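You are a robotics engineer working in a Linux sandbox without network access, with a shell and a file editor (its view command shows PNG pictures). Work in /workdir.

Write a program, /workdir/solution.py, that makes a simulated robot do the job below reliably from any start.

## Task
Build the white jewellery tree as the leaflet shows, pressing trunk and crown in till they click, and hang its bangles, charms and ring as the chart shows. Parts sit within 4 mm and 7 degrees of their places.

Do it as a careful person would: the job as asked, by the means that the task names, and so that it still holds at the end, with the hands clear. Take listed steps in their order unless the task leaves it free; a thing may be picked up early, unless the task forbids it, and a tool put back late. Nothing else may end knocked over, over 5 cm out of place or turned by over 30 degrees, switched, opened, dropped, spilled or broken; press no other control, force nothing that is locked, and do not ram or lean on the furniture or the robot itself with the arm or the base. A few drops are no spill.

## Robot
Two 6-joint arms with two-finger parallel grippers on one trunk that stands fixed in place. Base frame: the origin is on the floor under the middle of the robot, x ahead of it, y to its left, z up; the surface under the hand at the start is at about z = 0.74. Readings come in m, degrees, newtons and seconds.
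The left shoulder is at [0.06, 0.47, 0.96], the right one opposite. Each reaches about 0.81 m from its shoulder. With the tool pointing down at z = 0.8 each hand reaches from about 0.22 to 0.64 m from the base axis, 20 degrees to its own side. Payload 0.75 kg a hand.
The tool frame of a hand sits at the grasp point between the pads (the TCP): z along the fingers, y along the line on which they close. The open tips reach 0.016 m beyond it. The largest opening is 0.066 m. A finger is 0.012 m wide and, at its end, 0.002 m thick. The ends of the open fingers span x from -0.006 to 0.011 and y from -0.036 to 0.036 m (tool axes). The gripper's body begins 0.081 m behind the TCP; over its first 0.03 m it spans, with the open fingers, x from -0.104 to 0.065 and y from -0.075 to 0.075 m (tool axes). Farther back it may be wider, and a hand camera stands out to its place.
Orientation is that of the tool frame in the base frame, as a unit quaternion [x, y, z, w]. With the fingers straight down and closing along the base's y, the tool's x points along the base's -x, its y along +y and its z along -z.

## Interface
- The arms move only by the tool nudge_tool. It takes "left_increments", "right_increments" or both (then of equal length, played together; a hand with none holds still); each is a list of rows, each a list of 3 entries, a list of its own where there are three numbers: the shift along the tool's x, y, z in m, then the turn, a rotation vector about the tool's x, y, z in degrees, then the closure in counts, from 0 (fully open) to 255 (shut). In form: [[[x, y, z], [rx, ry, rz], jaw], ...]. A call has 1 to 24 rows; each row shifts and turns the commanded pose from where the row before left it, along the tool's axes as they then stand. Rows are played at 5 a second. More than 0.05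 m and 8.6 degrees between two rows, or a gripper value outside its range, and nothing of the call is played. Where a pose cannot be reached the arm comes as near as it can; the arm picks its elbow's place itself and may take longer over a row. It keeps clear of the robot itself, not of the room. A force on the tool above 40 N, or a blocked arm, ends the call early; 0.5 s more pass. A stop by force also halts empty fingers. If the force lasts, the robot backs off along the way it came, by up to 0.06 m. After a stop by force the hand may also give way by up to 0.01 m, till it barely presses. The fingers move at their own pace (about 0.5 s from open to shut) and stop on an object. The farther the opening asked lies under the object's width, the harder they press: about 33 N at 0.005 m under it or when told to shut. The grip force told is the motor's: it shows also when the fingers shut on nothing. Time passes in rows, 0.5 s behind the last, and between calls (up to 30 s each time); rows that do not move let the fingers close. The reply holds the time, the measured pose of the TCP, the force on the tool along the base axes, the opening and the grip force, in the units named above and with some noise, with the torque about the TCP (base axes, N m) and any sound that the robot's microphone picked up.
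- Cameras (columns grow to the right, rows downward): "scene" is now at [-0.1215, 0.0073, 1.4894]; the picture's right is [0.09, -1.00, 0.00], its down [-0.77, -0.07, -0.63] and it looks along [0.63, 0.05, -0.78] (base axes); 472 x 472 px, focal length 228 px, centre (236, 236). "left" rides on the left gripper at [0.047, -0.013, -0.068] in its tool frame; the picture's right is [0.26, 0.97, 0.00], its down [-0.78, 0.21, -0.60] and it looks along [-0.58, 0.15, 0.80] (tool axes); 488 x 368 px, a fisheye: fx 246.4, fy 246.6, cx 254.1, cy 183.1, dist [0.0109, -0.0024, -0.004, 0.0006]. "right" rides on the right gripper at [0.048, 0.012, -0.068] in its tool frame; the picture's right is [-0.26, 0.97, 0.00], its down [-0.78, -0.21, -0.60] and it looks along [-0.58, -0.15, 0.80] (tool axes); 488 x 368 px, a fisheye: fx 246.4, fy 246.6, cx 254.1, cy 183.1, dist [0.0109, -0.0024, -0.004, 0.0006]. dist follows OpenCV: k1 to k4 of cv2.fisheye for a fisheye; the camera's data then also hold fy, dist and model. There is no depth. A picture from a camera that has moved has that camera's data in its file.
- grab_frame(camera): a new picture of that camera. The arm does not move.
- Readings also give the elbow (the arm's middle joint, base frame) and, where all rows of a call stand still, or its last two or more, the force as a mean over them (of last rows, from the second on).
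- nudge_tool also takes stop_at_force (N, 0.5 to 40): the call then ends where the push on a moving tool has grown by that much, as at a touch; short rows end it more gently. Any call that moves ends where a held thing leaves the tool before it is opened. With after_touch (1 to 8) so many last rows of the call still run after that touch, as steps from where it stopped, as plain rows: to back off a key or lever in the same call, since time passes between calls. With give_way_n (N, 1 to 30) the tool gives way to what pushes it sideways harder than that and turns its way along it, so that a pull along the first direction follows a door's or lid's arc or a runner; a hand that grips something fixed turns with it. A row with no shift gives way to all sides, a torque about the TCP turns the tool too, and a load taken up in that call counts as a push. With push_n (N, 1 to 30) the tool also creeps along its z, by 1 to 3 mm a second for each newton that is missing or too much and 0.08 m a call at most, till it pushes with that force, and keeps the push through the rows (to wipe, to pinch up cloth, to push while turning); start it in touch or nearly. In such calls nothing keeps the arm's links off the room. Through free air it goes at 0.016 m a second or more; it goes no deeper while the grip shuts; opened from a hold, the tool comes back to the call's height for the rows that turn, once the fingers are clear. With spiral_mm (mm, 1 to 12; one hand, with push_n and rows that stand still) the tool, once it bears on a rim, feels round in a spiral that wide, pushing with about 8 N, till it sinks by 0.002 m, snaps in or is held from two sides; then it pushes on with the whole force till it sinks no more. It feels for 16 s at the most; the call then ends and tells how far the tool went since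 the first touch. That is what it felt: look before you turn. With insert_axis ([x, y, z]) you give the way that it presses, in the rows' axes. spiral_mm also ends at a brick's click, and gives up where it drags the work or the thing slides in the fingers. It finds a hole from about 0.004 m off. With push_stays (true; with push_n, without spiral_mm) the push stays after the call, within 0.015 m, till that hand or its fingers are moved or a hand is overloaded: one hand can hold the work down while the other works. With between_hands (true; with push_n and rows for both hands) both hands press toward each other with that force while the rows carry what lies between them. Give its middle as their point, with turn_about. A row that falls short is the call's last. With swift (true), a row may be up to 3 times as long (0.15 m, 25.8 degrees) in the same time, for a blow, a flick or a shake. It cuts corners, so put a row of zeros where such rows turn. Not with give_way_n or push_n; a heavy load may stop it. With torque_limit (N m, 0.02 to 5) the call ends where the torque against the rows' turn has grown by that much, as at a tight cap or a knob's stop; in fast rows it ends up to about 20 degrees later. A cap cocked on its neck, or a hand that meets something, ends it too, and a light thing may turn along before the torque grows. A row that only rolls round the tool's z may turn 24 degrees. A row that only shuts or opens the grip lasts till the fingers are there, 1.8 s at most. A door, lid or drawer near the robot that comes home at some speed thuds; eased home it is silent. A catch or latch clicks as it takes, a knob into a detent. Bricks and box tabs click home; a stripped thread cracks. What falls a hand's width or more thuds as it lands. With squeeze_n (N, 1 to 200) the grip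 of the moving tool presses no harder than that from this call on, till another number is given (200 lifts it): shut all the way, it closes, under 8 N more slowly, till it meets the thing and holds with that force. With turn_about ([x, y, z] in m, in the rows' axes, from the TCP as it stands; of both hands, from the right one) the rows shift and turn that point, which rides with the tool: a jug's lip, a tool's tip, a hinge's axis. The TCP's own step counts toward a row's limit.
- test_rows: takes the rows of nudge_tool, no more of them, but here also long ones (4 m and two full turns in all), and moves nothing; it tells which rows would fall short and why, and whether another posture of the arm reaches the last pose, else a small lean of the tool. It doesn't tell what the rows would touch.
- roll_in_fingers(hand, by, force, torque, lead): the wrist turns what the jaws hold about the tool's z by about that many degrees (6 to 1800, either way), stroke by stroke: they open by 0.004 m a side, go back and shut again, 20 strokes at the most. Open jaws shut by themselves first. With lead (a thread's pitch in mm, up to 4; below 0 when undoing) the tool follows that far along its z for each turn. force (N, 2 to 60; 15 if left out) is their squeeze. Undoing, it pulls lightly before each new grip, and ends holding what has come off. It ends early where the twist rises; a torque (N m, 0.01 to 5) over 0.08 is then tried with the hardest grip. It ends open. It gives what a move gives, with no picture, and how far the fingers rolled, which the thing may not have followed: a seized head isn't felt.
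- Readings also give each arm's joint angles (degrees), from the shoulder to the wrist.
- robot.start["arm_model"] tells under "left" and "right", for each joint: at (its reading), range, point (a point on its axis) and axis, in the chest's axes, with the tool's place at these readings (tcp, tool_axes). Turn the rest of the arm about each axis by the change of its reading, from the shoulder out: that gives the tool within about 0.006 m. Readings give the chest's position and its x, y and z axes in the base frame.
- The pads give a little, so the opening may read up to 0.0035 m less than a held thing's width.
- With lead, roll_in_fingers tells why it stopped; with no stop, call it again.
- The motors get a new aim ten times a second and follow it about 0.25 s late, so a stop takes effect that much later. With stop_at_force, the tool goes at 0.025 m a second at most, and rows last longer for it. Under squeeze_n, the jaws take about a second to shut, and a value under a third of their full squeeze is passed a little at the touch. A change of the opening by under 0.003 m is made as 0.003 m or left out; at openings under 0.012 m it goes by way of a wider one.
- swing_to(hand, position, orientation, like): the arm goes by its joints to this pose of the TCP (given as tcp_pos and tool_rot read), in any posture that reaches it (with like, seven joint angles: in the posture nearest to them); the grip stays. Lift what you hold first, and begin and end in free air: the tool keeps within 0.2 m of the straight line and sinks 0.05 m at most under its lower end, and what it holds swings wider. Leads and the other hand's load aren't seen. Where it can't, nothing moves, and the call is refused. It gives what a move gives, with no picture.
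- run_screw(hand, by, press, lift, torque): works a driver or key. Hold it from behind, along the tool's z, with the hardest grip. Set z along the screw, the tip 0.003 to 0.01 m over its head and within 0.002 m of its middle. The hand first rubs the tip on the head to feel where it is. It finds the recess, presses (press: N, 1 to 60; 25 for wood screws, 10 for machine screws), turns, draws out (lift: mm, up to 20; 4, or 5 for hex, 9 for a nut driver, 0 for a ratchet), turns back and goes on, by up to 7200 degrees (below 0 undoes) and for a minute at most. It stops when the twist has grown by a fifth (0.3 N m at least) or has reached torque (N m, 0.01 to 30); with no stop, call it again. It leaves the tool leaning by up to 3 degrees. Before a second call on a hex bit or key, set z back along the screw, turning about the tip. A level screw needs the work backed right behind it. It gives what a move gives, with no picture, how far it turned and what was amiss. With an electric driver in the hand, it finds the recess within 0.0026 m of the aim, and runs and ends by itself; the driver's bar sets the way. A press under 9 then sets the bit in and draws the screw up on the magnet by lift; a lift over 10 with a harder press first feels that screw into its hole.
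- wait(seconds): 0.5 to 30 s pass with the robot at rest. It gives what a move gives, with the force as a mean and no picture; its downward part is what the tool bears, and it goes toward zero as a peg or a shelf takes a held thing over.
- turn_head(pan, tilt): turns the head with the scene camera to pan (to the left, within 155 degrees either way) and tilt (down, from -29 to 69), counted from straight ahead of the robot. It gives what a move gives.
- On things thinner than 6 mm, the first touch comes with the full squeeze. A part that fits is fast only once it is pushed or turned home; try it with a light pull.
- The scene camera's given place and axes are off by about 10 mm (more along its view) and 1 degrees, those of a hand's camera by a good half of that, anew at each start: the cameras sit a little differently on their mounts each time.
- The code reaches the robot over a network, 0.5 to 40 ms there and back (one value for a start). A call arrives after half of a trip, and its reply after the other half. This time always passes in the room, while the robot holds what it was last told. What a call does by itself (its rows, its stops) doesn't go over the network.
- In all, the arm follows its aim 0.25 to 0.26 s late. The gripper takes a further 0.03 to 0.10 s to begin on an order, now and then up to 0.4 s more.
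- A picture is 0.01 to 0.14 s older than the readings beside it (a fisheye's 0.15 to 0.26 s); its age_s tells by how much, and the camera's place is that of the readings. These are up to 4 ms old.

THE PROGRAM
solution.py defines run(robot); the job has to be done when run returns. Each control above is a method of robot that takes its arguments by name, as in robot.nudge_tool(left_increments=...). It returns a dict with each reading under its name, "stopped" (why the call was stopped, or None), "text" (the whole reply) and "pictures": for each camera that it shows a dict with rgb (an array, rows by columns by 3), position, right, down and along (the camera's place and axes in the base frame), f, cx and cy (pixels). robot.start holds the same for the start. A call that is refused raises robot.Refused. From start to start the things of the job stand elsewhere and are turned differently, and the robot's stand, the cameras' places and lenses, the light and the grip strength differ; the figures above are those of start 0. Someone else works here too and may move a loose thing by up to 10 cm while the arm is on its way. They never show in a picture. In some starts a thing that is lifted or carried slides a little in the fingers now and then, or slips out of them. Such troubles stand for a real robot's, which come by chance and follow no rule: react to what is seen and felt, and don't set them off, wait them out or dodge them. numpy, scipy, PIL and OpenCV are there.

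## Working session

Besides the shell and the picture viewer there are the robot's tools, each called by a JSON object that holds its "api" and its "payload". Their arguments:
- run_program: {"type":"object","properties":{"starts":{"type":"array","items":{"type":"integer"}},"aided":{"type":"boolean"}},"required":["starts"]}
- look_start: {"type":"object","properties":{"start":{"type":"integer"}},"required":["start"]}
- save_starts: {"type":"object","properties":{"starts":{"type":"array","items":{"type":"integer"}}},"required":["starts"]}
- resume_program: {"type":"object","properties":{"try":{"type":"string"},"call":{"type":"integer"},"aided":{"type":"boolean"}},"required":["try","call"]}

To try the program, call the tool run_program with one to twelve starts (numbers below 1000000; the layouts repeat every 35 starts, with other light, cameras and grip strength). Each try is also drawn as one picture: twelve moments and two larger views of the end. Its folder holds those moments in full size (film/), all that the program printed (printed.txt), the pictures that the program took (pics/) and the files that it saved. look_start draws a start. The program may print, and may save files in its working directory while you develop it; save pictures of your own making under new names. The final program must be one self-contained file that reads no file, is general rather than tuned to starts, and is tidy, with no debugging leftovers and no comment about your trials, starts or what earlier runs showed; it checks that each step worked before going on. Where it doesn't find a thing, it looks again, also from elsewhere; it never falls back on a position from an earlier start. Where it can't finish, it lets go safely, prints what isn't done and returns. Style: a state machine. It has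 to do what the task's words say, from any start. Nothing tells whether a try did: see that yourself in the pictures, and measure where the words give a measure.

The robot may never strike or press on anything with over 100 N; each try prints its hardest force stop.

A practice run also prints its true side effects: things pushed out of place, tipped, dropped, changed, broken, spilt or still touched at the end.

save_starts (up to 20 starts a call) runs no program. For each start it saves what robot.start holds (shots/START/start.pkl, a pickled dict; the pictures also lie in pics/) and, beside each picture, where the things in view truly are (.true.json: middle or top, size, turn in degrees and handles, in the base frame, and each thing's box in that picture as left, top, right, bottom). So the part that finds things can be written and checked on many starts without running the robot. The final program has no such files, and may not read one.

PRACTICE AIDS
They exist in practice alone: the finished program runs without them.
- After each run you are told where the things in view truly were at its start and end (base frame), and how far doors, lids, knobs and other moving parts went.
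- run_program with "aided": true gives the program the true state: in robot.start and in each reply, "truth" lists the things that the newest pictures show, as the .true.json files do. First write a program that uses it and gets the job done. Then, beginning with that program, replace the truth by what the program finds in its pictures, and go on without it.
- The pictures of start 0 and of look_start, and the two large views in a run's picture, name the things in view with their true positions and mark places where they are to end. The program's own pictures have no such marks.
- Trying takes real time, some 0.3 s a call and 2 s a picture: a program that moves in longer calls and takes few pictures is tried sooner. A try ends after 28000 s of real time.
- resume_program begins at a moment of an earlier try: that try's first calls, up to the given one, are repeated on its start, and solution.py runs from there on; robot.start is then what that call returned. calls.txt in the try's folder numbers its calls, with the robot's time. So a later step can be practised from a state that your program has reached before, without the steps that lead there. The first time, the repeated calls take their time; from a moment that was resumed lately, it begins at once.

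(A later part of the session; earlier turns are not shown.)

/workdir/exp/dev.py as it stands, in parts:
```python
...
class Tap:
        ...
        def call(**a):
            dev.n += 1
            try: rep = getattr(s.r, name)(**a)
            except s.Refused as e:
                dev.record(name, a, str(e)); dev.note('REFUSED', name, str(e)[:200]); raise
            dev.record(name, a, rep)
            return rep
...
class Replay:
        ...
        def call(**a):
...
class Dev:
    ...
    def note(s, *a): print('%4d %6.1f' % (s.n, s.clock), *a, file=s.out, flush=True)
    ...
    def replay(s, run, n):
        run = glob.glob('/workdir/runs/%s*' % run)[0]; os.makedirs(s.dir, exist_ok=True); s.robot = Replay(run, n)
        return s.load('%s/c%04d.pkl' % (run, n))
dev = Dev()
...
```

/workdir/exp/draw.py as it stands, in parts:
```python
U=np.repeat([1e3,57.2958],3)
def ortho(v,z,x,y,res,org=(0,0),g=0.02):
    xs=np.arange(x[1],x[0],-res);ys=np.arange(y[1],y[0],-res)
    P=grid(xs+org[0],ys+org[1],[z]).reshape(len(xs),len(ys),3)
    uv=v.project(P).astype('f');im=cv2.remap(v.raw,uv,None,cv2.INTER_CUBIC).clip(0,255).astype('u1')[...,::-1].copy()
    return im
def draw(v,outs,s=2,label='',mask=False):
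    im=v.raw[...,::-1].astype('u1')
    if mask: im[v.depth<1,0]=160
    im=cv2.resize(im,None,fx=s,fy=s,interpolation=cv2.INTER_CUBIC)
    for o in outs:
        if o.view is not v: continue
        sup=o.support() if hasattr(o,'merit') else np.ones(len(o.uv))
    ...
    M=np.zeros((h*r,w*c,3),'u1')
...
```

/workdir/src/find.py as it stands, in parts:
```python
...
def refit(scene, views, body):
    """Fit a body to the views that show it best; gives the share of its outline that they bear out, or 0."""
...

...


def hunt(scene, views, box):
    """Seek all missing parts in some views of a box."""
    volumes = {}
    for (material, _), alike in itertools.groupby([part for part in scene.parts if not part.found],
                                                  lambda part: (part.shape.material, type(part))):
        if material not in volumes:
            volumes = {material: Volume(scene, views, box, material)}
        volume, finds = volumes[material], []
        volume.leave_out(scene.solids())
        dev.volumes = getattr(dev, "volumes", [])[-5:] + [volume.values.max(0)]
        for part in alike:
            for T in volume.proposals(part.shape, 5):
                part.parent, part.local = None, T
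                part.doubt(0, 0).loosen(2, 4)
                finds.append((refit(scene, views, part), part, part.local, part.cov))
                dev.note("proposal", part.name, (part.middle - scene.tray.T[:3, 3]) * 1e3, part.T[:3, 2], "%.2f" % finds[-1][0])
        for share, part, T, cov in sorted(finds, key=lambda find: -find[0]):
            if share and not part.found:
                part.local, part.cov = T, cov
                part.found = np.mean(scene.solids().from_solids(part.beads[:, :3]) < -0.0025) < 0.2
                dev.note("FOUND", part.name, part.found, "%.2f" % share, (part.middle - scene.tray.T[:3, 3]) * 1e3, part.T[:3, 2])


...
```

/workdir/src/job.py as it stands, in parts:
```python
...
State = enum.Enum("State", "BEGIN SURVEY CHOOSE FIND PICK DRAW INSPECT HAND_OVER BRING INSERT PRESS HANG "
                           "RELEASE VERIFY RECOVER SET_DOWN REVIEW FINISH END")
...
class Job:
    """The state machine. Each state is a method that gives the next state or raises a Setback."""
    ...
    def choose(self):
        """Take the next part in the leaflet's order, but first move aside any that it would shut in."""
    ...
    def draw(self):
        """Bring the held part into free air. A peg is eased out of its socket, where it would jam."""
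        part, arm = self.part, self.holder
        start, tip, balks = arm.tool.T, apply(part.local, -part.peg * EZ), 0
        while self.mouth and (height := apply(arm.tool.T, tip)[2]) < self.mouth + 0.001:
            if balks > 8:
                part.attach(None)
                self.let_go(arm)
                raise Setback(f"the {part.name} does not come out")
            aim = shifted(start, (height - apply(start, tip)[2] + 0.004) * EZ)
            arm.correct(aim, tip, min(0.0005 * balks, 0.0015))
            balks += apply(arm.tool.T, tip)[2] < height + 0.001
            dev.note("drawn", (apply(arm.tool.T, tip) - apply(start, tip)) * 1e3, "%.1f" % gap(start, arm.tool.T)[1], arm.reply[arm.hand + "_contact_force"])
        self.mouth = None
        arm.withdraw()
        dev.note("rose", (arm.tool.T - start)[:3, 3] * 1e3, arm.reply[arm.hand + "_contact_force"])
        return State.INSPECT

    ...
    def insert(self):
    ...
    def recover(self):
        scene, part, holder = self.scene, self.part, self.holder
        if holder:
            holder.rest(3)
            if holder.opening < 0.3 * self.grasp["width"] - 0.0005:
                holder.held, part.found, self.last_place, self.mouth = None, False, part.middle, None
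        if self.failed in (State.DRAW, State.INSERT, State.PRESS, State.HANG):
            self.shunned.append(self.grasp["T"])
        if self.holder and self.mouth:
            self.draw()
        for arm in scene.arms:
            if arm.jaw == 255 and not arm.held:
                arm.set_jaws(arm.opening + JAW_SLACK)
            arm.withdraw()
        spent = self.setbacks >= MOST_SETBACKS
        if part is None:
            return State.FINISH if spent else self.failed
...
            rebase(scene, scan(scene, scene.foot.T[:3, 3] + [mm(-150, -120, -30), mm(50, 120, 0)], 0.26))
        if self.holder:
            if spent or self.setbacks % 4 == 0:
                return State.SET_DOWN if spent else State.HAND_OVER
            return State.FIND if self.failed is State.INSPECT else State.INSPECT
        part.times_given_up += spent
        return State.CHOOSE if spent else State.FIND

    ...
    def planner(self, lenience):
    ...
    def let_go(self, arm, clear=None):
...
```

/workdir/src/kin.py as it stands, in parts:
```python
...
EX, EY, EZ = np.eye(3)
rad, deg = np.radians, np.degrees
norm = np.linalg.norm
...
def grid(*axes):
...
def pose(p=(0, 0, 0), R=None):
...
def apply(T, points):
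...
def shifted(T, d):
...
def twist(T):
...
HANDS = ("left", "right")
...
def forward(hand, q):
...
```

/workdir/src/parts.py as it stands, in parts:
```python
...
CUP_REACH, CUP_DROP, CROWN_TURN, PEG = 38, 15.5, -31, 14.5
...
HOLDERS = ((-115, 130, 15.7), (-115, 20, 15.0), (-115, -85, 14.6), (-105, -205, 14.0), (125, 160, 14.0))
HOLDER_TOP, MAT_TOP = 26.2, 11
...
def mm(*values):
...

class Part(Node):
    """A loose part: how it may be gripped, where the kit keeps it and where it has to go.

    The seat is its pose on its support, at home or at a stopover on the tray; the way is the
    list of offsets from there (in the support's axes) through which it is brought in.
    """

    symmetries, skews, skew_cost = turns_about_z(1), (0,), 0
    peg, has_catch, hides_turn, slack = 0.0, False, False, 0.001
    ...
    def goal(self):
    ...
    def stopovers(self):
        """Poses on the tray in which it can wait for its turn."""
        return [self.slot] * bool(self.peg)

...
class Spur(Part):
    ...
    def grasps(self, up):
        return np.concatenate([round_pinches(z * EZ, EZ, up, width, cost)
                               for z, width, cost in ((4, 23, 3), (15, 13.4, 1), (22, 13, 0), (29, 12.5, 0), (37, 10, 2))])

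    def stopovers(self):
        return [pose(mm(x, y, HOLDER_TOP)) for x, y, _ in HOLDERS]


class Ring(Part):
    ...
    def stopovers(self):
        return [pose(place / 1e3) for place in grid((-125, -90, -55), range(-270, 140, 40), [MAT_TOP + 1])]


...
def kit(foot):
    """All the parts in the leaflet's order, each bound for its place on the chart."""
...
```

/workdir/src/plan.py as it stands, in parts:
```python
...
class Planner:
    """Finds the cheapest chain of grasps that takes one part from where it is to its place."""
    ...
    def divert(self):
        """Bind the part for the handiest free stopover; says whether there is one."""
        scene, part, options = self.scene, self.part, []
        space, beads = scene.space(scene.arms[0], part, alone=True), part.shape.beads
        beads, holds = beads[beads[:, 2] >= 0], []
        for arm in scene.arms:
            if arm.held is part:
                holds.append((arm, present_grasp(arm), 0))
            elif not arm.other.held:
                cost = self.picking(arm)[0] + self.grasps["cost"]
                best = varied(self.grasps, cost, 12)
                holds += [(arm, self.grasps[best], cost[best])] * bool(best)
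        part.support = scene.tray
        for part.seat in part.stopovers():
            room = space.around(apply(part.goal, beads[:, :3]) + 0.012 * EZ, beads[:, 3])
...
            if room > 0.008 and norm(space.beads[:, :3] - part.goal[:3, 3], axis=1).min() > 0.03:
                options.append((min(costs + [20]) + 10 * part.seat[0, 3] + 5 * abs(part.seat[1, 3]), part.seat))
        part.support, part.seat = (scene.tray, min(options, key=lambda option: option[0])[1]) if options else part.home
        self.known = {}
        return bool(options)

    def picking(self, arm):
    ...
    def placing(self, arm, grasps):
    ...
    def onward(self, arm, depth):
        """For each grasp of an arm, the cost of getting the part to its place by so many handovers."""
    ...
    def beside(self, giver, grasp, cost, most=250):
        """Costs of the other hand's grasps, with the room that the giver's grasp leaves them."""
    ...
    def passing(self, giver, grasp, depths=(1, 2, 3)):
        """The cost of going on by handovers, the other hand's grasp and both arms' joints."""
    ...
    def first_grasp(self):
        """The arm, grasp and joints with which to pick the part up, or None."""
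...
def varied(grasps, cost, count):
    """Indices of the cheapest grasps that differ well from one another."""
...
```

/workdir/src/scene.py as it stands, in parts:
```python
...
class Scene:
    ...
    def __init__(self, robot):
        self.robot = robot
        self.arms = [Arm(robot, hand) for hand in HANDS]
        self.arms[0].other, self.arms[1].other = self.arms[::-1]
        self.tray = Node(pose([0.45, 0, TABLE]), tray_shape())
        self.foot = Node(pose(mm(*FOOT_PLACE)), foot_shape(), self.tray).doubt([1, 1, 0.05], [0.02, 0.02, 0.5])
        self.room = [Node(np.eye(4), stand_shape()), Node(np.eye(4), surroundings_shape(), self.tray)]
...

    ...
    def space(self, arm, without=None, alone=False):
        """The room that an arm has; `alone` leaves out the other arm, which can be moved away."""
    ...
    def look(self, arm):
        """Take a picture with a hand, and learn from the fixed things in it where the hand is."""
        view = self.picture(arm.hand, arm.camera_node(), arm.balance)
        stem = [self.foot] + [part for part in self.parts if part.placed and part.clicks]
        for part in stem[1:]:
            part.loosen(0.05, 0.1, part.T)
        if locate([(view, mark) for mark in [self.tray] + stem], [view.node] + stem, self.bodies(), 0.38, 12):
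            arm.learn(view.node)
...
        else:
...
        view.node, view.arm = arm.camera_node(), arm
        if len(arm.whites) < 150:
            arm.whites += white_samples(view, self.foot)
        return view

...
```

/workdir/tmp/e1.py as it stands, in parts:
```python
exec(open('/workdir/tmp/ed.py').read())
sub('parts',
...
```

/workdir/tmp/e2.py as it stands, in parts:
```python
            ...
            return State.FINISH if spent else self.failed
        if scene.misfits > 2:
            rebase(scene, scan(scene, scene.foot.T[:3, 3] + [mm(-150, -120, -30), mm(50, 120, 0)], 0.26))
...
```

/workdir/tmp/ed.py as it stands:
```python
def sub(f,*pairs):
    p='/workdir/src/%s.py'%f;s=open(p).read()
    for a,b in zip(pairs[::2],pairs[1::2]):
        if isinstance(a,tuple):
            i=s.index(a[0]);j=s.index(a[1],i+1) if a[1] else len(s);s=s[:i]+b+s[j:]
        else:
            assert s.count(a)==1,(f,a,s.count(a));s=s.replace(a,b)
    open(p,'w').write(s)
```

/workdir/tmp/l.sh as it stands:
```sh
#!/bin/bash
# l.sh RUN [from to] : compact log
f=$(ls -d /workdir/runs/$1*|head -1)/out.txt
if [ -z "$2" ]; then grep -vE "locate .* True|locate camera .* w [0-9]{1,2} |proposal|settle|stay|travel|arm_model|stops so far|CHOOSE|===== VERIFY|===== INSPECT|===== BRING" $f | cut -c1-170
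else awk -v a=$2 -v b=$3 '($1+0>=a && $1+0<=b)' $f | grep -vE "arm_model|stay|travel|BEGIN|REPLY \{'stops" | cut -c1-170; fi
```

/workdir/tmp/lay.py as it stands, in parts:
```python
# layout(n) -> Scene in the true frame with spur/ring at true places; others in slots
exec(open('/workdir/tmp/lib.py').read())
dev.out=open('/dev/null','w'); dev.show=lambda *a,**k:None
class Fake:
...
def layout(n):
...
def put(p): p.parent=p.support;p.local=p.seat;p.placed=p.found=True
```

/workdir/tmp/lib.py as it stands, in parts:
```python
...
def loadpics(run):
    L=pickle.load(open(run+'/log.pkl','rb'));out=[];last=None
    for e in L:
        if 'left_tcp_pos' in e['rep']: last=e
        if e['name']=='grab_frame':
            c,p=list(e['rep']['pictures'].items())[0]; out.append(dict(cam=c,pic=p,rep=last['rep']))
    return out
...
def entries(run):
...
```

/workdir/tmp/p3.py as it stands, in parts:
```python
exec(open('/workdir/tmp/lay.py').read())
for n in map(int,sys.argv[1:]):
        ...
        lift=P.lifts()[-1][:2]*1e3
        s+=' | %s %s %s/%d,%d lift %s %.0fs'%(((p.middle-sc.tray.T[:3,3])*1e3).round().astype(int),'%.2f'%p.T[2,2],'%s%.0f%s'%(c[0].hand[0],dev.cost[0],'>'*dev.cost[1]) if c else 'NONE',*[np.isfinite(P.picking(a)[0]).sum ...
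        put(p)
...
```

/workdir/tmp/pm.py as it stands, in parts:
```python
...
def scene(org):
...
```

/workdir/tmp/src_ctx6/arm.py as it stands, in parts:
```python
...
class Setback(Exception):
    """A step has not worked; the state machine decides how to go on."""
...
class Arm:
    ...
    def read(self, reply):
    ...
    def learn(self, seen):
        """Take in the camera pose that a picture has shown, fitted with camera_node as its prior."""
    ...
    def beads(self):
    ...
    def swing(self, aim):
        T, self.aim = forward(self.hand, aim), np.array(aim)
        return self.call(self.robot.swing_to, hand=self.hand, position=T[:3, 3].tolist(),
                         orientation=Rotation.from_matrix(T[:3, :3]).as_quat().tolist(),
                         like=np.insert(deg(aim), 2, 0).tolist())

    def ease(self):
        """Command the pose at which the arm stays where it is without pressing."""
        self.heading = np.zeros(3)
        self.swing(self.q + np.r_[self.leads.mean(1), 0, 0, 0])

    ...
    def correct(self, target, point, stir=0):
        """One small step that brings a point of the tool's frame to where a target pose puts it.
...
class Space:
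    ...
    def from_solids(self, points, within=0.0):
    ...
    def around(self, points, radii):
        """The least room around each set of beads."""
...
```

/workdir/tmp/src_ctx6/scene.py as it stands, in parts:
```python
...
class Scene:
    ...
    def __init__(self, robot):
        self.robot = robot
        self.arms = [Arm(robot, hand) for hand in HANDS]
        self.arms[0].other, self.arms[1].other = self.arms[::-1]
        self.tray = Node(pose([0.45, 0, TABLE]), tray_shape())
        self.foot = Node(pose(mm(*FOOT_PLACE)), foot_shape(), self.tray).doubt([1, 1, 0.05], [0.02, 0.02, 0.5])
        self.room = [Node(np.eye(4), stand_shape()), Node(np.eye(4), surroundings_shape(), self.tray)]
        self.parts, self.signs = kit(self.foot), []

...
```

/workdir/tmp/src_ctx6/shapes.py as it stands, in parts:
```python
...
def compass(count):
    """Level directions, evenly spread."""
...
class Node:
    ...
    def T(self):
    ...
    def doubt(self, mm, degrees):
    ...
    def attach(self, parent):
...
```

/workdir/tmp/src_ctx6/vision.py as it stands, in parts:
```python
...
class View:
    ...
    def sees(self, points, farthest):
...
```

```bash
cd /workdir && cat > tmp/e3.py <<'E'
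exec(open('/workdir/tmp/ed.py').read())
sub('job','if scene.misfits > 2:','if scene.misfits > 2 or self.setbacks == 3:')
sub('scene','self.parts, self.signs = kit(self.foot), []','self.parts, self.signs, self.misfits = kit(self.foot), [], 0',
'''            arm.learn(view.node)
        view.node, view.arm''','''            arm.learn(view.node)
            self.misfits //= 2
        else:
            self.misfits += view.sees(apply(self.tray.T, self.tray.shape.samples[:, :3]), 0.4).mean() > 0.15
        view.node, view.arm''')
sub('find','def hunt(','''def rebase(scene, views):
    """Place the tray and the foot anew, for they may have been moved."""
    scene.misfits = 0
    for body in (scene.tray, scene.foot):
        refit(scene, views, body.doubt((25, 25, 0), (0, 0, 4)))
        dev.note("REBASE", twist(body.local) * U)
        body.doubt((1, 1, 0.05), (0.02, 0.02, 0.5))


def hunt(''')
E
python3 tmp/e3.py; export OMP_NUM_THREADS=1 OPENBLAS_NUM_THREADS=1; cat > tmp/r1.py <<'E'
exec(open('tmp/lib.py').read())
job=dev.replay('020_start24',265);sc=job.scene;views=[];print(twist(sc.tray.T)*U,twist(sc.foot.local)*U)
class R:
    def grab_frame(s,camera): return rep
sc.robot=R();dev.out=open('/dev/null','w')
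for e in entries('020_start24'):
    if 265<e['n']<290:
        rep=e['rep']
        if e['name']=='grab_frame': views.append(sc.look(sc.arms[HANDS.index(e['args']['camera'])]));print(e['n'],sc.misfits,end='; ')
        else: [a.read(rep) for a in sc.arms]
dev.out=sys.stdout;t=time.time();rebase(sc,views[:4]);print(time.time()-t)
E
python3 tmp/r1.py | cut -c1-200
cat > tmp/f36.py <<'E'
exec(open('/workdir/tmp/lay.py').read())
# dry run of CHOOSE + PICK planning for loose parts
for n in map(int,sys.argv[1:]):
    sc=layout(n);job=Job(sc.robot);job.scene=sc;s='';t0=time.time()
    for p in sc.parts:
        if not p.found: p.times_given_up=9
    while job.choose() is not State.REVIEW:
        p=job.part
        if p in sc.parts[10:12] or job.early:
            P=job.planner(0);c=None if job.early else P.first_grasp()
            if c is None and P.divert(): c=P.first_grasp()
            s+=' | %s@%d%s %s %s/%d,%d'%(p.name[:8],sum(q.placed for q in sc.parts),'E'*job.early,'' if p.homeward else (p.seat[:2,3]*1e3).round().astype(int),'%s%.0f%s'%(c[0].hand[0],dev.cost[0],'>'*dev.cost[1]) if c else 'NONE',*[np.isfinite(P.picking(a)[0]).sum() for a in sc.arms])
            if c is None: p.times_given_up+=1;continue
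        put(p);p.placed=p.homeward;p.times_given_up+=not(p.homeward or job.early)
    print(n,s,'%.0fs'%(time.time()-t0),flush=True)
E
(timeout 500 python3 tmp/f36.py 0 2 4 5 10 11 12 13 14 17 20 8 > tmp/o1.txt 2>&1 &) ; timeout 500 python3 tmp/f36.py 1 3 9 22 23 27 28 29 30 32 33 34 19 24; cat tmp/o1.txt
```

```text
[ 489.63 -115.63  740.      0.      0.      0.  ] [55.19 -0.02 32.48  0.   -0.   -0.07]
268 1; 270 2; 272 3; 274 4; 276 5; 278 6; 281 6; 284 7; 286 8; 288 9;  265    0.0 locate camera blur 21.6 share 0.81 w 716 fill 0.95 True  [-30.69  -5.83   0.     0.     0.     4.2 ] [0.13 0.04 0.   0
 265    0.0 REBASE [ 458.94 -121.46  740.      0.      0.      4.2 ]
 265    0.0 locate camera blur 13.4 share 0.96 w 94 fill 1.00 True  [-0.5  -0.05 -0.    0.    0.   -0.08] [0.22 0.25 0.   0.   0.   0.19]
 265    0.0 REBASE [54.69 -0.07 32.48  0.   -0.   -0.16]
0.6089565753936768
1  | spur@5E [-115   20] l6/10,0 | spur@10  r2/438,383 | green ri@11  r5/0,174 14s
3  | spur@1E [-115  130] l6/16,0 | spur@10  l2/662,74 | green ri@11  r6/0,181 10s
9  | spur@7E [-115   20] l2/70,0 | spur@10  r2/437,383 | green ri@11  r5/0,196 19s
22  | spur@4E [-115   20] r6/0,11 | spur@10  l2/574,320 | green ri@11  r5/0,213 12s
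23  | spur@4E [-115  -85] r2/0,81 | spur@10  r2/309,599 | green ri@11  r5/0,195 17s
27  | spur@7E [-115   20] l3/54,0 | spur@10  l2/517,335 | green ri@11  r5/0,69 36s
Traceback (most recent call last):
  File "/workdir/tmp/f36.py", line 11, in <module>
    if c is None and P.divert(): c=P.first_grasp()
                                   ~~~~~~~~~~~~~^^
  File "/workdir/src/plan.py", line 214, in first_grasp
    picks = {arm: self.picking(arm) for arm in self.scene.arms}
                  ~~~~~~~~~~~~^^^^^
  File "/workdir/src/plan.py", line 137, in picking
    cost, _, q = self.rate(arm, self.grasps, self.part.T[None], [0], [0 * LIFT] + self.lifts(), 0.0008)
                                                                                  ~~~~~~~~~~^^
  File "/workdir/src/plan.py", line 94, in lifts
    if not (part.peg or other.peg) and other.support.placed:
                                       ^^^^^^^^^^^^^^^^^^^^
AttributeError: 'Node' object has no attribute 'placed'Traceback (most recent call last):
  File "/workdir/tmp/f36.py", line 11, in <module>
    if c is None and P.divert(): c=P.first_grasp()
                                   ~~~~~~~~~~~~~^^
  File "/workdir/src/plan.py", line 214, in first_grasp
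    picks = {arm: self.picking(arm) for arm in self.scene.arms}
                  ~~~~~~~~~~~~^^^^^
  File "/workdir/src/plan.py", line 137, in picking
    cost, _, q = self.rate(arm, self.grasps, self.part.T[None], [0], [0 * LIFT] + self.lifts(), 0.0008)
                                                                                  ~~~~~~~~~~^^
  File "/workdir/src/plan.py", line 94, in lifts
    if not (part.peg or other.peg) and other.support.placed:
                                       ^^^^^^^^^^^^^^^^^^^^
AttributeError: 'Node' object has no attribute 'placed'
```

```bash
cd /workdir && sed -i 's/if not (part.peg or other.peg) and other.support.placed:/if not (part.peg or other.peg) and other.homeward and other.support.placed:/' src/plan.py && export OMP_NUM_THREADS=1 OPENBLAS_NUM_THREADS=1 && (nohup python3 tmp/f36.py 0 2 4 5 10 11 12 13 14 17 20 8 28 29 30 32 33 34 19 24 7 > tmp/o1.txt 2>&1 &); ./mk.py resume=020_start24:247 "stop=part=='spur' or job.setbacks>3 or n>700"; ls -d runs/020*
```

```text
2752 lines
runs/020_start24
runs/020_start28
```

{"api": "resume_program", "payload": {"try": "020_start24", "call": 247}}

```text
start 24: the program ran to its end; ended at 518 s after 112 calls; force stops 0; side effects: none; picture: runs/021_start24/film.png
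truly, at the start (base frame, m): long bough middle [0.391, 0.181, 0.789], turned 90.0 degrees; purple resin bangle middle [0.625, -0.315, 0.783], turned 0.0 degrees; long bough middle [0.438, 0.181, 0.789], turned 90.0 degrees; teal resin bangle middle [0.625, -0.367, 0.783], turned 0.0 degrees; medium bough middle [0.485, 0.172, 0.789], turned 90.0 degrees; red resin bangle middle [0.625, -0.419, 0.783], turned 0.0 degrees; medium bough middle [0.532, 0.172, 0.789], turned 90.0 degrees; yellow resin bangle middle [0.533, -0.315, 0.783], turned 0.0 degrees; short bough middle [0.578, 0.163, 0.79], turned 90.0 degrees; blue resin bangle middle [0.533, -0.367, 0.783], turned 0.0 degrees; short bough middle [0.625, 0.163, 0.79], turned 90.0 degrees; orange resin bangle middle [0.533, -0.419, 0.783], turned 0.0 degrees; heart hoop charm middle [0.443, -0.4, 0.781], turned 0.0 degrees; square hoop charm middle [0.443, -0.445, 0.781], turned 0.0 degrees; ring spur middle [0.528, 0.053, 0.781], turned 88.0 degrees; green resin ring middle [0.443, -0.178, 0.756], turned 175.0 degrees
truly, at the end (base frame, m): long bough middle [0.601, -0.195, 0.87], turned -66.0 degrees; purple resin bangle middle [0.625, -0.315, 0.784], turned 0.0 degrees; long bough middle [0.438, 0.181, 0.789], turned 90.0 degrees; teal resin bangle middle [0.625, -0.367, 0.784], turned 0.0 degrees; red resin bangle middle [0.625, -0.419, 0.784], turned 0.0 degrees; medium bough middle [0.532, 0.172, 0.789], turned 90.0 degrees; yellow resin bangle middle [0.533, -0.315, 0.784], turned 0.0 degrees; short bough middle [0.578, 0.163, 0.79], turned 90.0 degrees; blue resin bangle middle [0.533, -0.367, 0.784], turned 0.0 degrees; short bough middle [0.625, 0.163, 0.79], turned 90.0 degrees; heart hoop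 charm middle [0.442, -0.4, 0.781], turned 0.0 degrees; square hoop charm middle [0.443, -0.445, 0.781], turned 0.0 degrees; ring spur middle [0.528, 0.053, 0.781], turned 88.0 degrees; green resin ring middle [0.443, -0.178, 0.756], turned 175.0 degrees; long trunk piece middle [0.56, -0.1, 0.81], turned -90.0 degrees; medium trunk piece middle [0.56, -0.1, 0.893], turned 90.0 degrees
draw: the long right bough does not come out
bring: a move of the right arm was refused: it found no way there; nothing moved
```

```bash
cd /workdir; tmp/l.sh 021 247 400 | grep -v "locate\|settle" | cut -c1-130; tail -12 runs/021*/out.txt | cut -c1-200; cat tmp/o1.txt
```

```text
 247  346.1 ===== PICK long right bough wall 268 cpu 1
 247  346.1 plan right (26.0, 2) home
 258  367.0 grip right 0.0077 0.008 33.1 [-0.18  9.73 22.76]
 258  367.0 ===== DRAW long right bough wall 288 cpu 6
 259  367.9 drawn [-0.65 -0.36  0.15] 0.3 [3.2, 5.1, -6.6]
 260  370.0 drawn [-0.32 -0.6   0.85] 0.2 [5.7, 9.8, -7.3]
 261  372.2 drawn [-1.25 -1.4   1.29] 0.6 [1.4, 2.3, -4.3]
 262  374.3 drawn [-0.6  -0.93  2.46] 0.3 [1.9, 2.4, -4.4]
 263  376.4 drawn [-1.08 -0.73  2.95] 0.3 [1.0, 1.7, -3.9]
 264  378.6 drawn [0.15 0.36 5.69] 0.1 [2.8, 2.9, -5.6]
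 265  380.7 drawn [-0.3   0.11  6.92] 0.4 [3.1, 4.3, -5.7]
 266  382.9 drawn [-1.05 -0.72  7.32] 0.6 [4.3, 5.7, -4.5]
 267  385.0 drawn [-1.11 -1.16  7.86] 0.7 [3.7, 6.1, -5.3]
 268  387.1 drawn [-1.03 -0.32  8.84] 0.6 [-0.3, -0.3, -4.3]
 269  389.2 drawn [-0.71 -0.46  9.43] 0.7 [3.7, 5.5, -5.1]
 270  391.4 drawn [-0.52 -1.25  9.99] 0.8 [4.9, 8.6, -7.5]
 273  395.8 SETBACK DRAW the long right bough does not come out
 273  395.8 ===== RECOVER long right bough wall 335 cpu 6
 273  395.8 ===== FIND long right bough wall 335 cpu 6
 281  414.5 ===== PICK long right bough wall 348 cpu 7
 281  414.5 plan left (19.7, 1) home
 292  437.2 grip left 0.0139 0.0148 32.6 [-0.13 -1.74 12.03]
 292  437.2 ===== DRAW long right bough wall 369 cpu 11
 293  438.2 drawn [-0.35  0.19 -0.09] 0.2 [1.6, -0.7, -3.6]
 294  440.3 drawn [-0.15 -0.03  2.87] 0.2 [6.2, -6.2, -5.7]
 295  442.4 drawn [-0.28 -0.1   5.66] 0.1 [1.6, -1.0, -4.2]
 296  444.6 drawn [-0.34 -0.18  8.76] 0.1 [5.2, -5.4, -4.4]
 297  446.7 drawn [ 0.05 -0.11 10.8 ] 0.2 [4.2, -3.7, -3.7]
 298  448.8 drawn [ 0.29 -0.24 12.93] 0.3 [5.7, -6.6, -4.7]
 299  451.0 drawn [-0.04 -0.1  15.57] 0.3 [3.5, -6.3, -3.9]
 301  453.7 rose [ 0.46 -0.7  37.3 ] [1.1, -0.3, -1.6]
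 301  453.7 ===== INSPECT long right bough wall 409 cpu 11
 302  453.7 place cost inf
 302  453.7 ===== HAND_OVER long right bough wall 410 cpu 11
 302  453.7 pass 16.7 [  71.   49.   55.  -43.   60. -115.] [ 31.  26. 120. 110.  58. -85.]
 311  470.6 grip right 0.0084 0.0076 33.1 [ 1.4  18.29 25.06]
 314  475.4 ===== INSPECT long right bough wall 431 cpu 12
 315  475.4 place cost 2.8
 315  475.4 ===== BRING long right bough wall 432 cpu 12
 317  478.3 REFUSED swing_to it found no way there; nothing moved
 317  478.3 SETBACK BRING a move of the right arm was refused: it found no way there; nothing moved
 317  478.3 ===== RECOVER long right bough wall 435 cpu 13
 319  480.2 ===== INSPECT long right bough wall 436 cpu 13
 320  480.2 place cost 2.7
 320  480.2 ===== BRING long right bough wall 437 cpu 13
 329  497.7 ===== INSERT long right bough wall 453 cpu 13
 331  497.7 at [-2.76 -0.04 22.8 ] tilt 1.3 -1.5 0.0
 338  503.0 at [-0.79  0.83 13.96] tilt 0.4 -5.5 1.0
 341  505.4 at [ 0.48  0.2  12.93] tilt 0.4 2.4 0.0
 344  508.2 at [-0.19 -0.11 10.24] tilt 1.6 3.6 0.0
 347  509.4 at [-0.14 -0.23  6.44] tilt 1.0 4.5 0.0
 350  510.6 at [-0.1  -0.16  2.97] tilt 0.6 4.3 0.0
 353  512.1 at [-0.52 -0.2  -0.55] tilt 0.9 6.0 0.0
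 353  512.1 ===== RELEASE long right bough wall 497 cpu 16
 357  518.1 ===== VERIFY long right bough wall 505 cpu 16
 359  518.1 VERIFY long right bough True True [-0.54  0.21  0.02] [ 0.2   0.16  0.01 -2.27 -0.84  0.24]
 359  518.1 ===== CHOOSE long right bough wall 507 cpu 17
 359  518.1 ===== FIND spur wall 509 cpu 19
 359  518.1 end wall 509 cpu 19
 353  512.1 locate long right bough blur 2.6 share 0.59 w 136 fill 0.95 True  [ 0.36 -0.28 -0.25  0.2  -0.35 -0.  ] [0.23 0.08 0.13 0.11 0.49 0.19]
 353  512.1 at [-0.52 -0.2  -0.55] tilt 0.9 6.0 0.0
 353  512.1 ===== RELEASE long right bough wall 497 cpu 16
 356  517.2 travel right [ 31.16  29.24 117.2   -9.78 -40.11  79.62] [-0.19 -0.23 -0.3  -0.3   0.62 -0.  ] [-1. -1.  1.] [-0.25 -2.74 -0.04]
 357  518.1 ===== VERIFY long right bough wall 505 cpu 16
 358  518.1 locate camera blur 0.3 share 0.77 w 601 fill 0.98 True  [ 0.01 -0.04  0.11 -0.01 -0.   -0.03] [0.18 0.18 0.11 0.04 0.04 0.03]
 359  518.1 locate camera blur 0.8 share 0.82 w 248 fill 0.97 True  [ 0.07 -0.17  0.16 -0.04  0.01  0.02] [0.23 0.23 0.22 0.09 0.07 0.07]
 359  518.1 locate long right bough blur 6.1 share 0.65 w 200 fill 0.98 True  [ 0.2   0.16  0.01 -2.27 -0.84  0.24] [0.27 0.16 0.16 0.12 0.55 0.2 ]
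 359  518.1 VERIFY long right bough True True [-0.54  0.21  0.02] [ 0.2   0.16  0.01 -2.27 -0.84  0.24]
 359  518.1 ===== CHOOSE long right bough wall 507 cpu 17
 359  518.1 ===== FIND spur wall 509 cpu 19
 359  518.1 end wall 509 cpu 19
0  | green ri@4E [-125  -30] r3/10,47 | spur@10  r2/284,292 | green ri@11  l16>/23,23 36s
2  | spur@1E [-115  130] r4/0,53 | green ri@6E [-125  -30] r3/0,63 | spur@10  l2/624,191 | green ri@11  r15>/20,23 30s
4  | spur@4E [-115   20] r8/0,7 | green ri@4E [-125  -30] r4/0,27 | spur@10  l2/497,321 | green ri@11  l15>/24,17 32s
5  | green ri@4E [-125  -30] NONE/0,0 | spur@7E [-115   20] l2/59,0 | spur@10  l2/571,321 | green ri@19  r6/0,22 25s
10  | spur@4E [-115   20] r2/0,157 | green ri@4E [-125  -30] r3/0,72 | spur@10  r2/437,383 | green ri@11  r15>/21,24 37s
11  | spur@10  l2/429,177 | green ri@11  r9/0,4 14s
12  | spur@7E [-115   20] l3/88,0 | spur@10  r2/258,457 23s
13  | green ri@0E [-55 -30] r4/0,19 5s
14  | green ri@1E [-55 -30] r3/0,42 | spur@7E [-115  130] l2/42,0 | spur@10  l2/555,204 | green ri@11  r15>/12,18 31s
17  | spur@10  l2/409,0 | green ri@11  r14>/0,23 52s
20  | spur@7E [-115   20] l2/71,0 | spur@10  r2/437,383 | green ri@11  l5/48,122 20s
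8  | spur@10  l2/84,0 | green ri@11  l5/15,127 20s
28  | green ri@4E [-125  -30] r5/0,14 | spur@5E [-115   20] l2/68,0 | spur@10  r2/397,505 | green ri@11  r6/12,24 36s
29  | spur@7E [-115   20] l2/68,0 | spur@10  r2/437,383 | green ri@11  r5/0,185 18s
30  | spur@0E [125 160] NONE/0,51 | spur@18 [-115   20] NONE/0,0 | spur@18 [-115   20] NONE/0,0 24s
32  | spur@4E [-115   20] r3/0,49 | spur@10  r2/440,383 | green ri@11  r5/0,179 14s
33  | spur@10  l2/98,0 | green ri@11  r6/0,205 17s
34  | spur@0E [125 160] r6/16,148 | spur@10  l8/130,0 | green ri@11  r4/22,143 10s
19  | spur@10  l2/173,0 | green ri@11  r5/0,183 15s
24  | spur@10  l4/155,1 | green ri@11  r5/0,94 32s
7  | spur@10  r1/233,421 | green ri@11  l6/31,68 9s
```

```bash
cd /workdir && cat > tmp/e4.py <<'E'
exec(open('/workdir/tmp/ed.py').read())
sub('arm',('        T, self.aim = forward(self.hand, aim)','    def ease'),
'''        T = forward(self.hand, aim)
        reply = self.call(self.robot.swing_to, hand=self.hand, position=T[:3, 3].tolist(),
                          orientation=Rotation.from_matrix(T[:3, :3]).as_quat().tolist(),
                          like=np.insert(deg(aim), 2, 0).tolist())
        self.aim = np.array(aim)
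        return reply

''')
sub('job',('        start, tip, balks = arm.tool.T','            dev.note("drawn"'),
'''        start, tip, moves = arm.tool.T, apply(part.local, -part.peg * EZ), [np.zeros(3)]
        while self.mouth and apply(arm.tool.T, tip)[2] < self.mouth + 0.001:
            if len(moves) > 7 and moves[-1][2] - moves[-8][2] < 0.002:
                part.attach(None)
                self.let_go(arm)
                raise Setback(f"the {part.name} does not come out")
            slow = len(moves) > 1 and moves[-1][2] - moves[-2][2] < 0.0015
            arm.correct(shifted(start, moves[-1] * [-0.7, -0.7, 1] + 0.005 * EZ), tip, 0.001 * slow)
            moves.append(apply(arm.tool.T, tip) - apply(start, tip))
''')
sub('parts',
'''        """Poses on the tray in which it can wait for its turn."""
        return [self.slot] * bool(self.peg)''','''        """Poses on the tray in which it can wait for its turn, and the dislike of each."""
        return [(self.slot, 0)] * bool(self.peg)''',
'return [pose(mm(x, y, HOLDER_TOP)) for x, y, _ in HOLDERS]','return [(pose(mm(x, y, HOLDER_TOP)), 0) for x, y, _ in HOLDERS] + [(T, 8) for T in mat_places(PEG)]',
'return [pose(place / 1e3) for place in grid((-125, -90, -55), range(-270, 140, 40), [MAT_TOP + 1])]','return [(T, 0) for T in mat_places(4.6)]',
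'''class Part(Node):''','''def mat_places(height):
    return [pose(place / 1e3) for place in grid((-130, -60), range(-270, 140, 40), [MAT_TOP + height])]


class Part(Node):''')
sub('plan',('        for part.seat in part.stopovers():','        part.support, part.seat = (scene.tray'),
'''        for part.seat, dislike in part.stopovers():
            if (space.around(apply(part.goal, beads[:, :3]) + 0.012 * EZ, beads[:, 3]) > 0.008
                    and norm(space.beads[:, :3] - part.goal[:3, 3], axis=1).min() > 0.03):
                costs = [(cost + self.placing(arm, grasps)[0]).min() for arm, grasps, cost in holds]
                crowding = np.mean(space.from_solids(part.goal[:3, 3] + np.kron([[0.025], [0.045]], compass(12)) + 0.004 * EZ) < 0.003)
                options.append((min(costs + [20]) + dislike + 8 * crowding + 10 * part.seat[0, 3] + 5 * abs(part.seat[1, 3]), part.seat))
''')
E
python3 tmp/e4.py; export OMP_NUM_THREADS=1 OPENBLAS_NUM_THREADS=1; (python3 tmp/f36.py 0 30 13 14 > tmp/o1.txt 2>&1 &); cat > tmp/p6.py <<'E'
exec(open('/workdir/tmp/lay.py').read())
for n in (17,24,28,7,4,8,18,27): p=layout(n).parts[11];print(n,p.T[2,3].round(4),p.T[2,2].round(3),end='; ')
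sc=layout(30);p=sc.parts[10];P=Planner(sc,p);L,R=sc.arms;G=P.grasps;zs=G['centre'][:,2]*1e3
p.support,p.seat=sc.tray,p.slot
c=P.picking(R)[0];o=P.onward(L,0);print()
for z in np.unique(zs): print(z,(zs==z).sum(),np.isfinite(c[zs==z]).sum(),np.isfinite(o[zs==z]).sum())
for k in varied(G,c+G['cost'],8):
    b=P.beside(R,G[k],G['cost'],9999);print(zs[k],G['T'][k][:3,2].round(2),{z:int(np.isfinite(b[zs==z]).sum()) for z in map(int,np.unique(zs).round())},np.isfinite(b+o).sum(),P.passing(R,G[k])[0])
E
python3 tmp/p6.py; sleep 45; cat tmp/o1.txt
```

```text
17 0.7427 -0.996; 24 0.7563 0.999; 28 0.756 -1.0; 7 0.7439 -0.998; 4 0.7563 -0.997; 8 0.7448 -0.997; 18 0.7568 -0.999; 27 0.7559 0.999; 
4.0 1056 0 32
15.0 24 0 0
22.0 732 10 148
29.0 821 21 169
37.0 679 20 123
29.0 [-0.61  0.35 -0.71] {4: 382, 15: 0, 22: 0, 29: 0, 37: 0} 0 inf
22.0 [-0.61  0.35 -0.71] {4: 90, 15: 0, 22: 0, 29: 0, 37: 0} 0 inf
37.0 [-0.84  0.22 -0.5 ] {4: 582, 15: 0, 22: 0, 29: 0, 37: 0} 0 inf
29.0 [-0.35  0.61 -0.71] {4: 382, 15: 0, 22: 0, 29: 0, 37: 0} 0 inf
22.0 [-0.61  0.35 -0.71] {4: 182, 15: 0, 22: 0, 29: 0, 37: 0} 0 inf
37.0 [-0.48  0.57 -0.66] {4: 624, 15: 0, 22: 4, 29: 0, 37: 0} 0 inf
37.0 [-0.87  0.   -0.5 ] {4: 596, 15: 0, 22: 0, 29: 0, 37: 0} 0 inf
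22.0 [-0.35  0.61 -0.71] {4: 114, 15: 0, 22: 0, 29: 0, 37: 0} 0 inf
0  | green ri@4E [-130 -150] r3/10,47 | spur@10  r2/284,292 | green ri@11  l6/59,125 35s
```

```bash
cd /workdir && cat tmp/o1.txt; sed -i 's/(15, 13.4, 1), (22, 13, 0)/(18, 13.4, 1), (23, 13, 0)/' src/parts.py && ./mk.py "stop=any(p.times_given_up>1 for p in job.scene.parts) or dev.clock>2800"; pgrep -fa f36
```

```text
0  | green ri@4E [-130 -150] r3/10,47 | spur@10  r2/284,292 | green ri@11  l6/59,125 35s
30  | spur@0E [-130 -150] r3/0,51 | spur@10  r1/45,913 | green ri@11  r5/0,111 30s
13  | green ri@0E [-130 -150] r3/0,19 5s
14  | green ri@1E [-60 -30] r3/0,42 | spur@7E [-115  130] l2/42,0 | spur@10  l2/555,202 | green ri@11  r6/66,93 34s
2759 lines
```

{"api": "run_program", "payload": {"starts": [38,45]}}

```text
start 38: the program ran to its end; ended at 2778 s after 1856 calls; force stops 2, the hardest at 44 N; side effects: none; picture: runs/022_start38/film.png
truly, at the start (base frame, m): long bough middle [0.391, 0.331, 0.789], turned 90.0 degrees; purple resin bangle middle [0.625, -0.165, 0.783], turned 0.0 degrees; long bough middle [0.438, 0.331, 0.789], turned 90.0 degrees; teal resin bangle middle [0.625, -0.217, 0.783], turned 0.0 degrees; medium bough middle [0.485, 0.322, 0.789], turned 90.0 degrees; red resin bangle middle [0.625, -0.269, 0.783], turned 0.0 degrees; medium bough middle [0.532, 0.322, 0.789], turned 90.0 degrees; yellow resin bangle middle [0.533, -0.165, 0.783], turned 0.0 degrees; short bough middle [0.578, 0.313, 0.79], turned 90.0 degrees; blue resin bangle middle [0.533, -0.217, 0.783], turned 0.0 degrees; short bough middle [0.625, 0.313, 0.79], turned 90.0 degrees; orange resin bangle middle [0.533, -0.269, 0.783], turned 0.0 degrees; heart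 hoop charm middle [0.443, -0.25, 0.781], turned 0.0 degrees; square hoop charm middle [0.443, -0.295, 0.781], turned 0.0 degrees; ring spur middle [0.706, 0.109, 0.77], turned 10.0 degrees; green resin ring middle [0.375, -0.346, 0.745], turned -45.0 degrees
truly, at the end (base frame, m): long bough middle [0.548, 0.108, 0.869], turned 93.0 degrees; purple resin bangle middle [0.546, 0.125, 0.843], turned 17.0 degrees; long bough middle [0.556, -0.099, 0.87], turned -87.0 degrees; teal resin bangle middle [0.557, -0.087, 0.848], turned -27.0 degrees; medium bough middle [0.482, -0.059, 0.945], turned -137.0 degrees; red resin bangle middle [0.446, -0.168, 0.757], turned -143.0 degrees; medium bough middle [0.623, 0.068, 0.945], turned 43.0 degrees; yellow resin bangle middle [0.571, 0.022, 0.87], turned 119.0 degrees; short bough middle [0.554, -0.08, 1.006], turned -89.0 degrees; blue resin bangle middle [0.511, -0.38, 0.746], turned 26.0 degrees; short bough middle [0.551, 0.089, 1.006], turned 91.0 degrees; orange resin bangle middle [0.552, 0.031, 0.93], turned 1.0 degrees; heart hoop charm middle [0.489, 0.235, 0.753], turned -88.0 degrees; square hoop charm middle [0.335, 0.169, 0.75], turned -120.0 degrees; ring spur middle [0.501, 0.024, 0.788], turned 159.0 degrees; green resin ring middle [0.502, 0.025, 0.785], turned -81.0 degrees
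hand_over: the long left bough is not where it was
hand_over: the long left bough is not where it was
hand_over: the long left bough is not where it was
hand_over: the long left bough is not where it was
hand_over: the long left bough is not where it was
set_down: the long left bough had to be put down
insert: the short left bough does not go in
insert: the short left bough does not go in
hang: the purple bangle is not seen in the hand
hang: the purple bangle is not seen in the hand
verify: the square charm does not sit in its place
pick: no hand can take the square charm
pick: no hand can take the square charm
pick: no hand can take the square charm
pick: stopped in row 2 (right hand): the force on the tool passed its limit at 42 N (the readings are from after the stop); the commanded pose is now the measured one
find: stopped in row 24 (right hand): the force on the tool passed its limit at 44 N (the readings are from after the stop); the commanded pose is now the measured one
find: stopped in row 6 (right hand): the arm was blocked (hand on something outside); the commanded pose is now the measured one
set_down: the heart charm had to be put down
pick: no hand can take the heart charm
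pick: no hand can take the heart charm
pick: no hand can take the square charm
pick: no hand can take the square charm
pick: no hand can take the square charm

start 45: the program ran to its end; ended at 2102 s after 1470 calls; force stops 0; side effects: none; picture: runs/022_start45/film.png
truly, at the start (base frame, m): long bough middle [0.341, 0.281, 0.789], turned 90.0 degrees; purple resin bangle middle [0.575, -0.215, 0.783], turned 0.0 degrees; long bough middle [0.388, 0.281, 0.789], turned 90.0 degrees; teal resin bangle middle [0.575, -0.267, 0.783], turned 0.0 degrees; medium bough middle [0.435, 0.272, 0.789], turned 90.0 degrees; red resin bangle middle [0.575, -0.319, 0.783], turned 0.0 degrees; medium bough middle [0.482, 0.272, 0.789], turned 90.0 degrees; yellow resin bangle middle [0.483, -0.215, 0.783], turned 0.0 degrees; short bough middle [0.528, 0.263, 0.79], turned 90.0 degrees; blue resin bangle middle [0.483, -0.267, 0.783], turned 0.0 degrees; short bough middle [0.575, 0.263, 0.79], turned 90.0 degrees; orange resin bangle middle [0.483, -0.319, 0.783], turned 0.0 degrees; heart hoop charm middle [0.393, -0.3, 0.781], turned 0.0 degrees; square hoop charm middle [0.393, -0.345, 0.781], turned 0.0 degrees; ring spur middle [0.585, -0.107, 0.781], turned 53.0 degrees; green resin ring middle [0.497, -0.155, 0.756], turned 14.0 degrees
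truly, at the end (base frame, m): long bough middle [0.553, -0.098, 0.869], turned -67.0 degrees; purple resin bangle middle [0.56, -0.111, 0.844], turned 26.0 degrees; long bough middle [0.473, 0.094, 0.869], turned 113.0 degrees; teal resin bangle middle [0.468, 0.104, 0.843], turned 25.0 degrees; medium bough middle [0.557, 0.082, 0.945], turned 63.0 degrees; red resin bangle middle [0.56, 0.09, 0.919], turned 127.0 degrees; medium bough middle [0.468, -0.086, 0.945], turned -117.0 degrees; yellow resin bangle middle [0.467, -0.091, 0.919], turned -22.0 degrees; short bough middle [0.48, 0.076, 1.005], turned 113.0 degrees; blue resin bangle middle [0.48, 0.077, 0.98], turned 23.0 degrees; short bough middle [0.546, -0.08, 1.005], turned -67.0 degrees; orange resin bangle middle [0.547, -0.084, 0.98], turned 40.0 degrees; heart hoop charm middle [0.489, -0.042, 1.035], turned -15.0 degrees; square hoop charm middle [0.537, 0.038, 1.035], turned 145.0 degrees; ring spur middle [0.458, -0.001, 0.788], turned 2.0 degrees; green resin ring middle [0.457, -0.001, 0.785], turned 86.0 degrees
pick: the right arm has fallen short
hang: the right arm has fallen short
verify: the blue bangle does not sit in its place
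The tree is built and hung.
```

```bash
cd /workdir; ls runs/022_start45/film | tail -4; grep -E "SETBACK|plan |rose|VERIFY [a-z ]* (True|False)|pass |REVIEW|REBASE|end wall" runs/022_start45*/out.txt | sed 's/  */ /g' | awk '{ if ($3=="pass") print $1,$2,$3,$4; else if ($3=="VERIFY") {sub(/\[[^]]*\]/,""); print} else if ($3!="rose") print}' | cut -c1-120
```

```text
08_1240s.png
09_1447s.png
10_1780s.png
11_2102s.png
 66 148.6 plan left (12.5, 1) home
80 168.8 pass 9.8
 131 229.9 VERIFY long trunk True True  [ 0.53 0.18 -0.1 0.05 -0.3 0.25]
 141 263.0 plan left (1.5, 0) home
 186 317.0 VERIFY medium trunk True True  [-0.06 -0.9 -0.49 -0.18 -0.64 -0.4 ]
 192 332.9 plan right (3.0, 0) home
 237 390.9 VERIFY short trunk True True  [-0.55 -0.21 0.13 0.15 0.53 2.14]
 237 390.9 plan left (6.3, 0) home
 302 487.5 VERIFY crown True True  [ 0.05 -0.13 0.8 -0.06 -0.19 -1.23]
 313 509.5 plan right (1.8, 0) [-115. 20. 26.2]
 380 609.0 VERIFY spur True True  [ 0.11 -1.22 0.61 0.3 0.06 -0. ]
 388 626.9 plan right (2.5, 0) [-130. -150. 15.6]
 427 673.5 VERIFY green ring True True  [-1.42 -0.6 -0.95 -0.2 0.06 -0. ]
 427 673.5 plan left (20.1, 1) home
439 692.9 pass 18.1
 496 761.6 VERIFY long right bough True True  [-0.01 0.39 0.33 -2.73 0.38 0.69]
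 496 761.6 plan left (6.4, 0) home
 553 825.4 VERIFY long left bough True True  [-0.28 0.43 0.42 -1.87 0.7 0.7 ]
 553 825.4 plan left (6.8, 0) home
 622 892.0 VERIFY medium right bough True True  [ 0.44 0.19 -0.09 -1.93 -0.21 0.39]
 622 892.0 plan left (16.7, 1) home
640 915.9 pass 14.8
 699 996.3 VERIFY medium left bough True True  [ 0.11 0.32 0.15 -1.5 0.98 0.72]
 699 996.3 plan left (5.3, 0) home
 748 1049.6 VERIFY short right bough True True  [-0.45 -0.06 0.31 -2.09 -0.05 0.45]
 748 1049.6 plan left (21.3, 1) home
768 1075.3 pass 18.9
 825 1151.3 VERIFY short left bough True True  [-0.23 0.39 0.07 -2.73 -0.15 -0.05]
 825 1151.3 plan right (1.4, 0) home
 908 1249.8 VERIFY spur True True  [ 0.16 0.02 -0.26 0.66 0.27 -0. ]
 908 1249.8 plan right (2.7, 0) home
 913 1264.6 SETBACK PICK the right arm has fallen short
 925 1286.2 plan left (4.0, 0) home
 962 1336.4 VERIFY green ring True True  [-1.09 1. 0.21 -0.89 0.35 -0. ]
 962 1336.4 plan right (1.6, 0) home
1011 1409.5 VERIFY teal bangle True True  [ 0.85 -0.66 -0.12 0.31 1.19 0. ]
1011 1409.5 plan right (1.7, 0) home
1045 1460.2 VERIFY purple bangle True True  [ 0.56 0.56 -1.61 -0.26 -1.89 -0. ]
1045 1460.2 plan right (0.4, 0) home
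1079 1506.5 VERIFY yellow bangle True True  [ 0.38 -0.77 1.17 0.16 -0.24 0. ]
1079 1506.5 plan right (10.5, 1) home
1090 1527.4 pass 10.6
1138 1595.0 VERIFY red bangle True True  [-0.61 0.57 -4.65 0.29 16.53 -0.04]
1138 1595.0 plan right (1.0, 0) home
1166 1644.3 SETBACK HANG the right arm has fallen short
1200 1677.7 VERIFY orange bangle True True  [ 0.53 -0.65 -5.3 -7.04 14.71 0.02]
1200 1677.7 plan right (0.3, 0) home
1252 1758.6 VERIFY blue bangle False True  [ 0. -0. 0. -0. -0. 0.]
1252 1758.6 SETBACK VERIFY the blue bangle does not sit in its place
1300 1868.7 plan right (0.5, 0) home
1337 1921.6 VERIFY blue bangle True True  [-0.2 -1. 1.85 0.61 0.82 -0. ]
1337 1921.6 plan right (12.5, 1) home
1348 1936.8 pass 11.3
1403 2003.2 VERIFY square charm True True  [-0.01 -0.68 -0.79 0.63 -4.22 -2.57]
1403 2003.2 plan right (5.9, 0) home
1451 2058.8 VERIFY heart charm True True  [ 0.29 -0.56 -1.78 2.04 16.63 1.68]
1451 2058.8 ===== REVIEW wall 2473 cpu 268
1466 2087.6 REVIEW long right bough True True [-0.22 0.66 0.58 -3.24 -0.23 1.05]
1466 2087.6 REVIEW long left bough True True [ 0.43 0.09 0.34 -2.43 1.55 0.06]
1466 2087.6 REVIEW medium right bough True True [ 0.37 0.93 0.55 -2.86 -0.15 -0.89]
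1466 2087.6 REVIEW medium left bough True True [-0.31 0.21 0.66 -2.09 0.5 0.76]
1466 2087.6 REVIEW short right bough True True [ 0.12 0.4 0.6 -2.27 0.02 -0.46]
1466 2087.6 REVIEW short left bough True True [ 0.04 0.59 0.16 -2.12 -1.37 0.1 ]
1466 2087.6 REVIEW spur True True [ 0.36 0.04 -0.46 0.21 0.09 -0. ]
1466 2087.6 REVIEW green ring True True [-1.06 0.63 -0.29 -0.18 -0.83 0. ]
1466 2087.6 REVIEW teal bangle True True [ 0.68 -0.89 -1.91 -1.35 -0.09 0.01]
1466 2087.6 REVIEW purple bangle True True [-1.34 1.26 -0.43 -2.24 -0.56 -0.04]
1466 2087.6 REVIEW yellow bangle True True [-0.37 -0.19 1.16 0.12 -1.12 -0. ]
1466 2087.6 REVIEW red bangle True True [ 1.65 0.13 -4.14 -0.65 15.84 0.1 ]
1466 2087.6 REVIEW orange bangle True True [-0.18 -0.68 -4.68 -5.84 14.56 -0.12]
1466 2087.6 REVIEW blue bangle True True [-0.6 -0.57 1.78 -0.22 0.79 0. ]
1466 2087.6 REVIEW square charm True True [ 0.63 -0.56 -0.84 0.35 -4.62 -2.58]
1466 2087.6 REVIEW heart charm True True [ 0.24 -0.37 -2.09 2.36 16.52 1.9 ]
1470 2101.7 end wall 2504 cpu 273
```

View /workdir/runs/022_start45/film.png

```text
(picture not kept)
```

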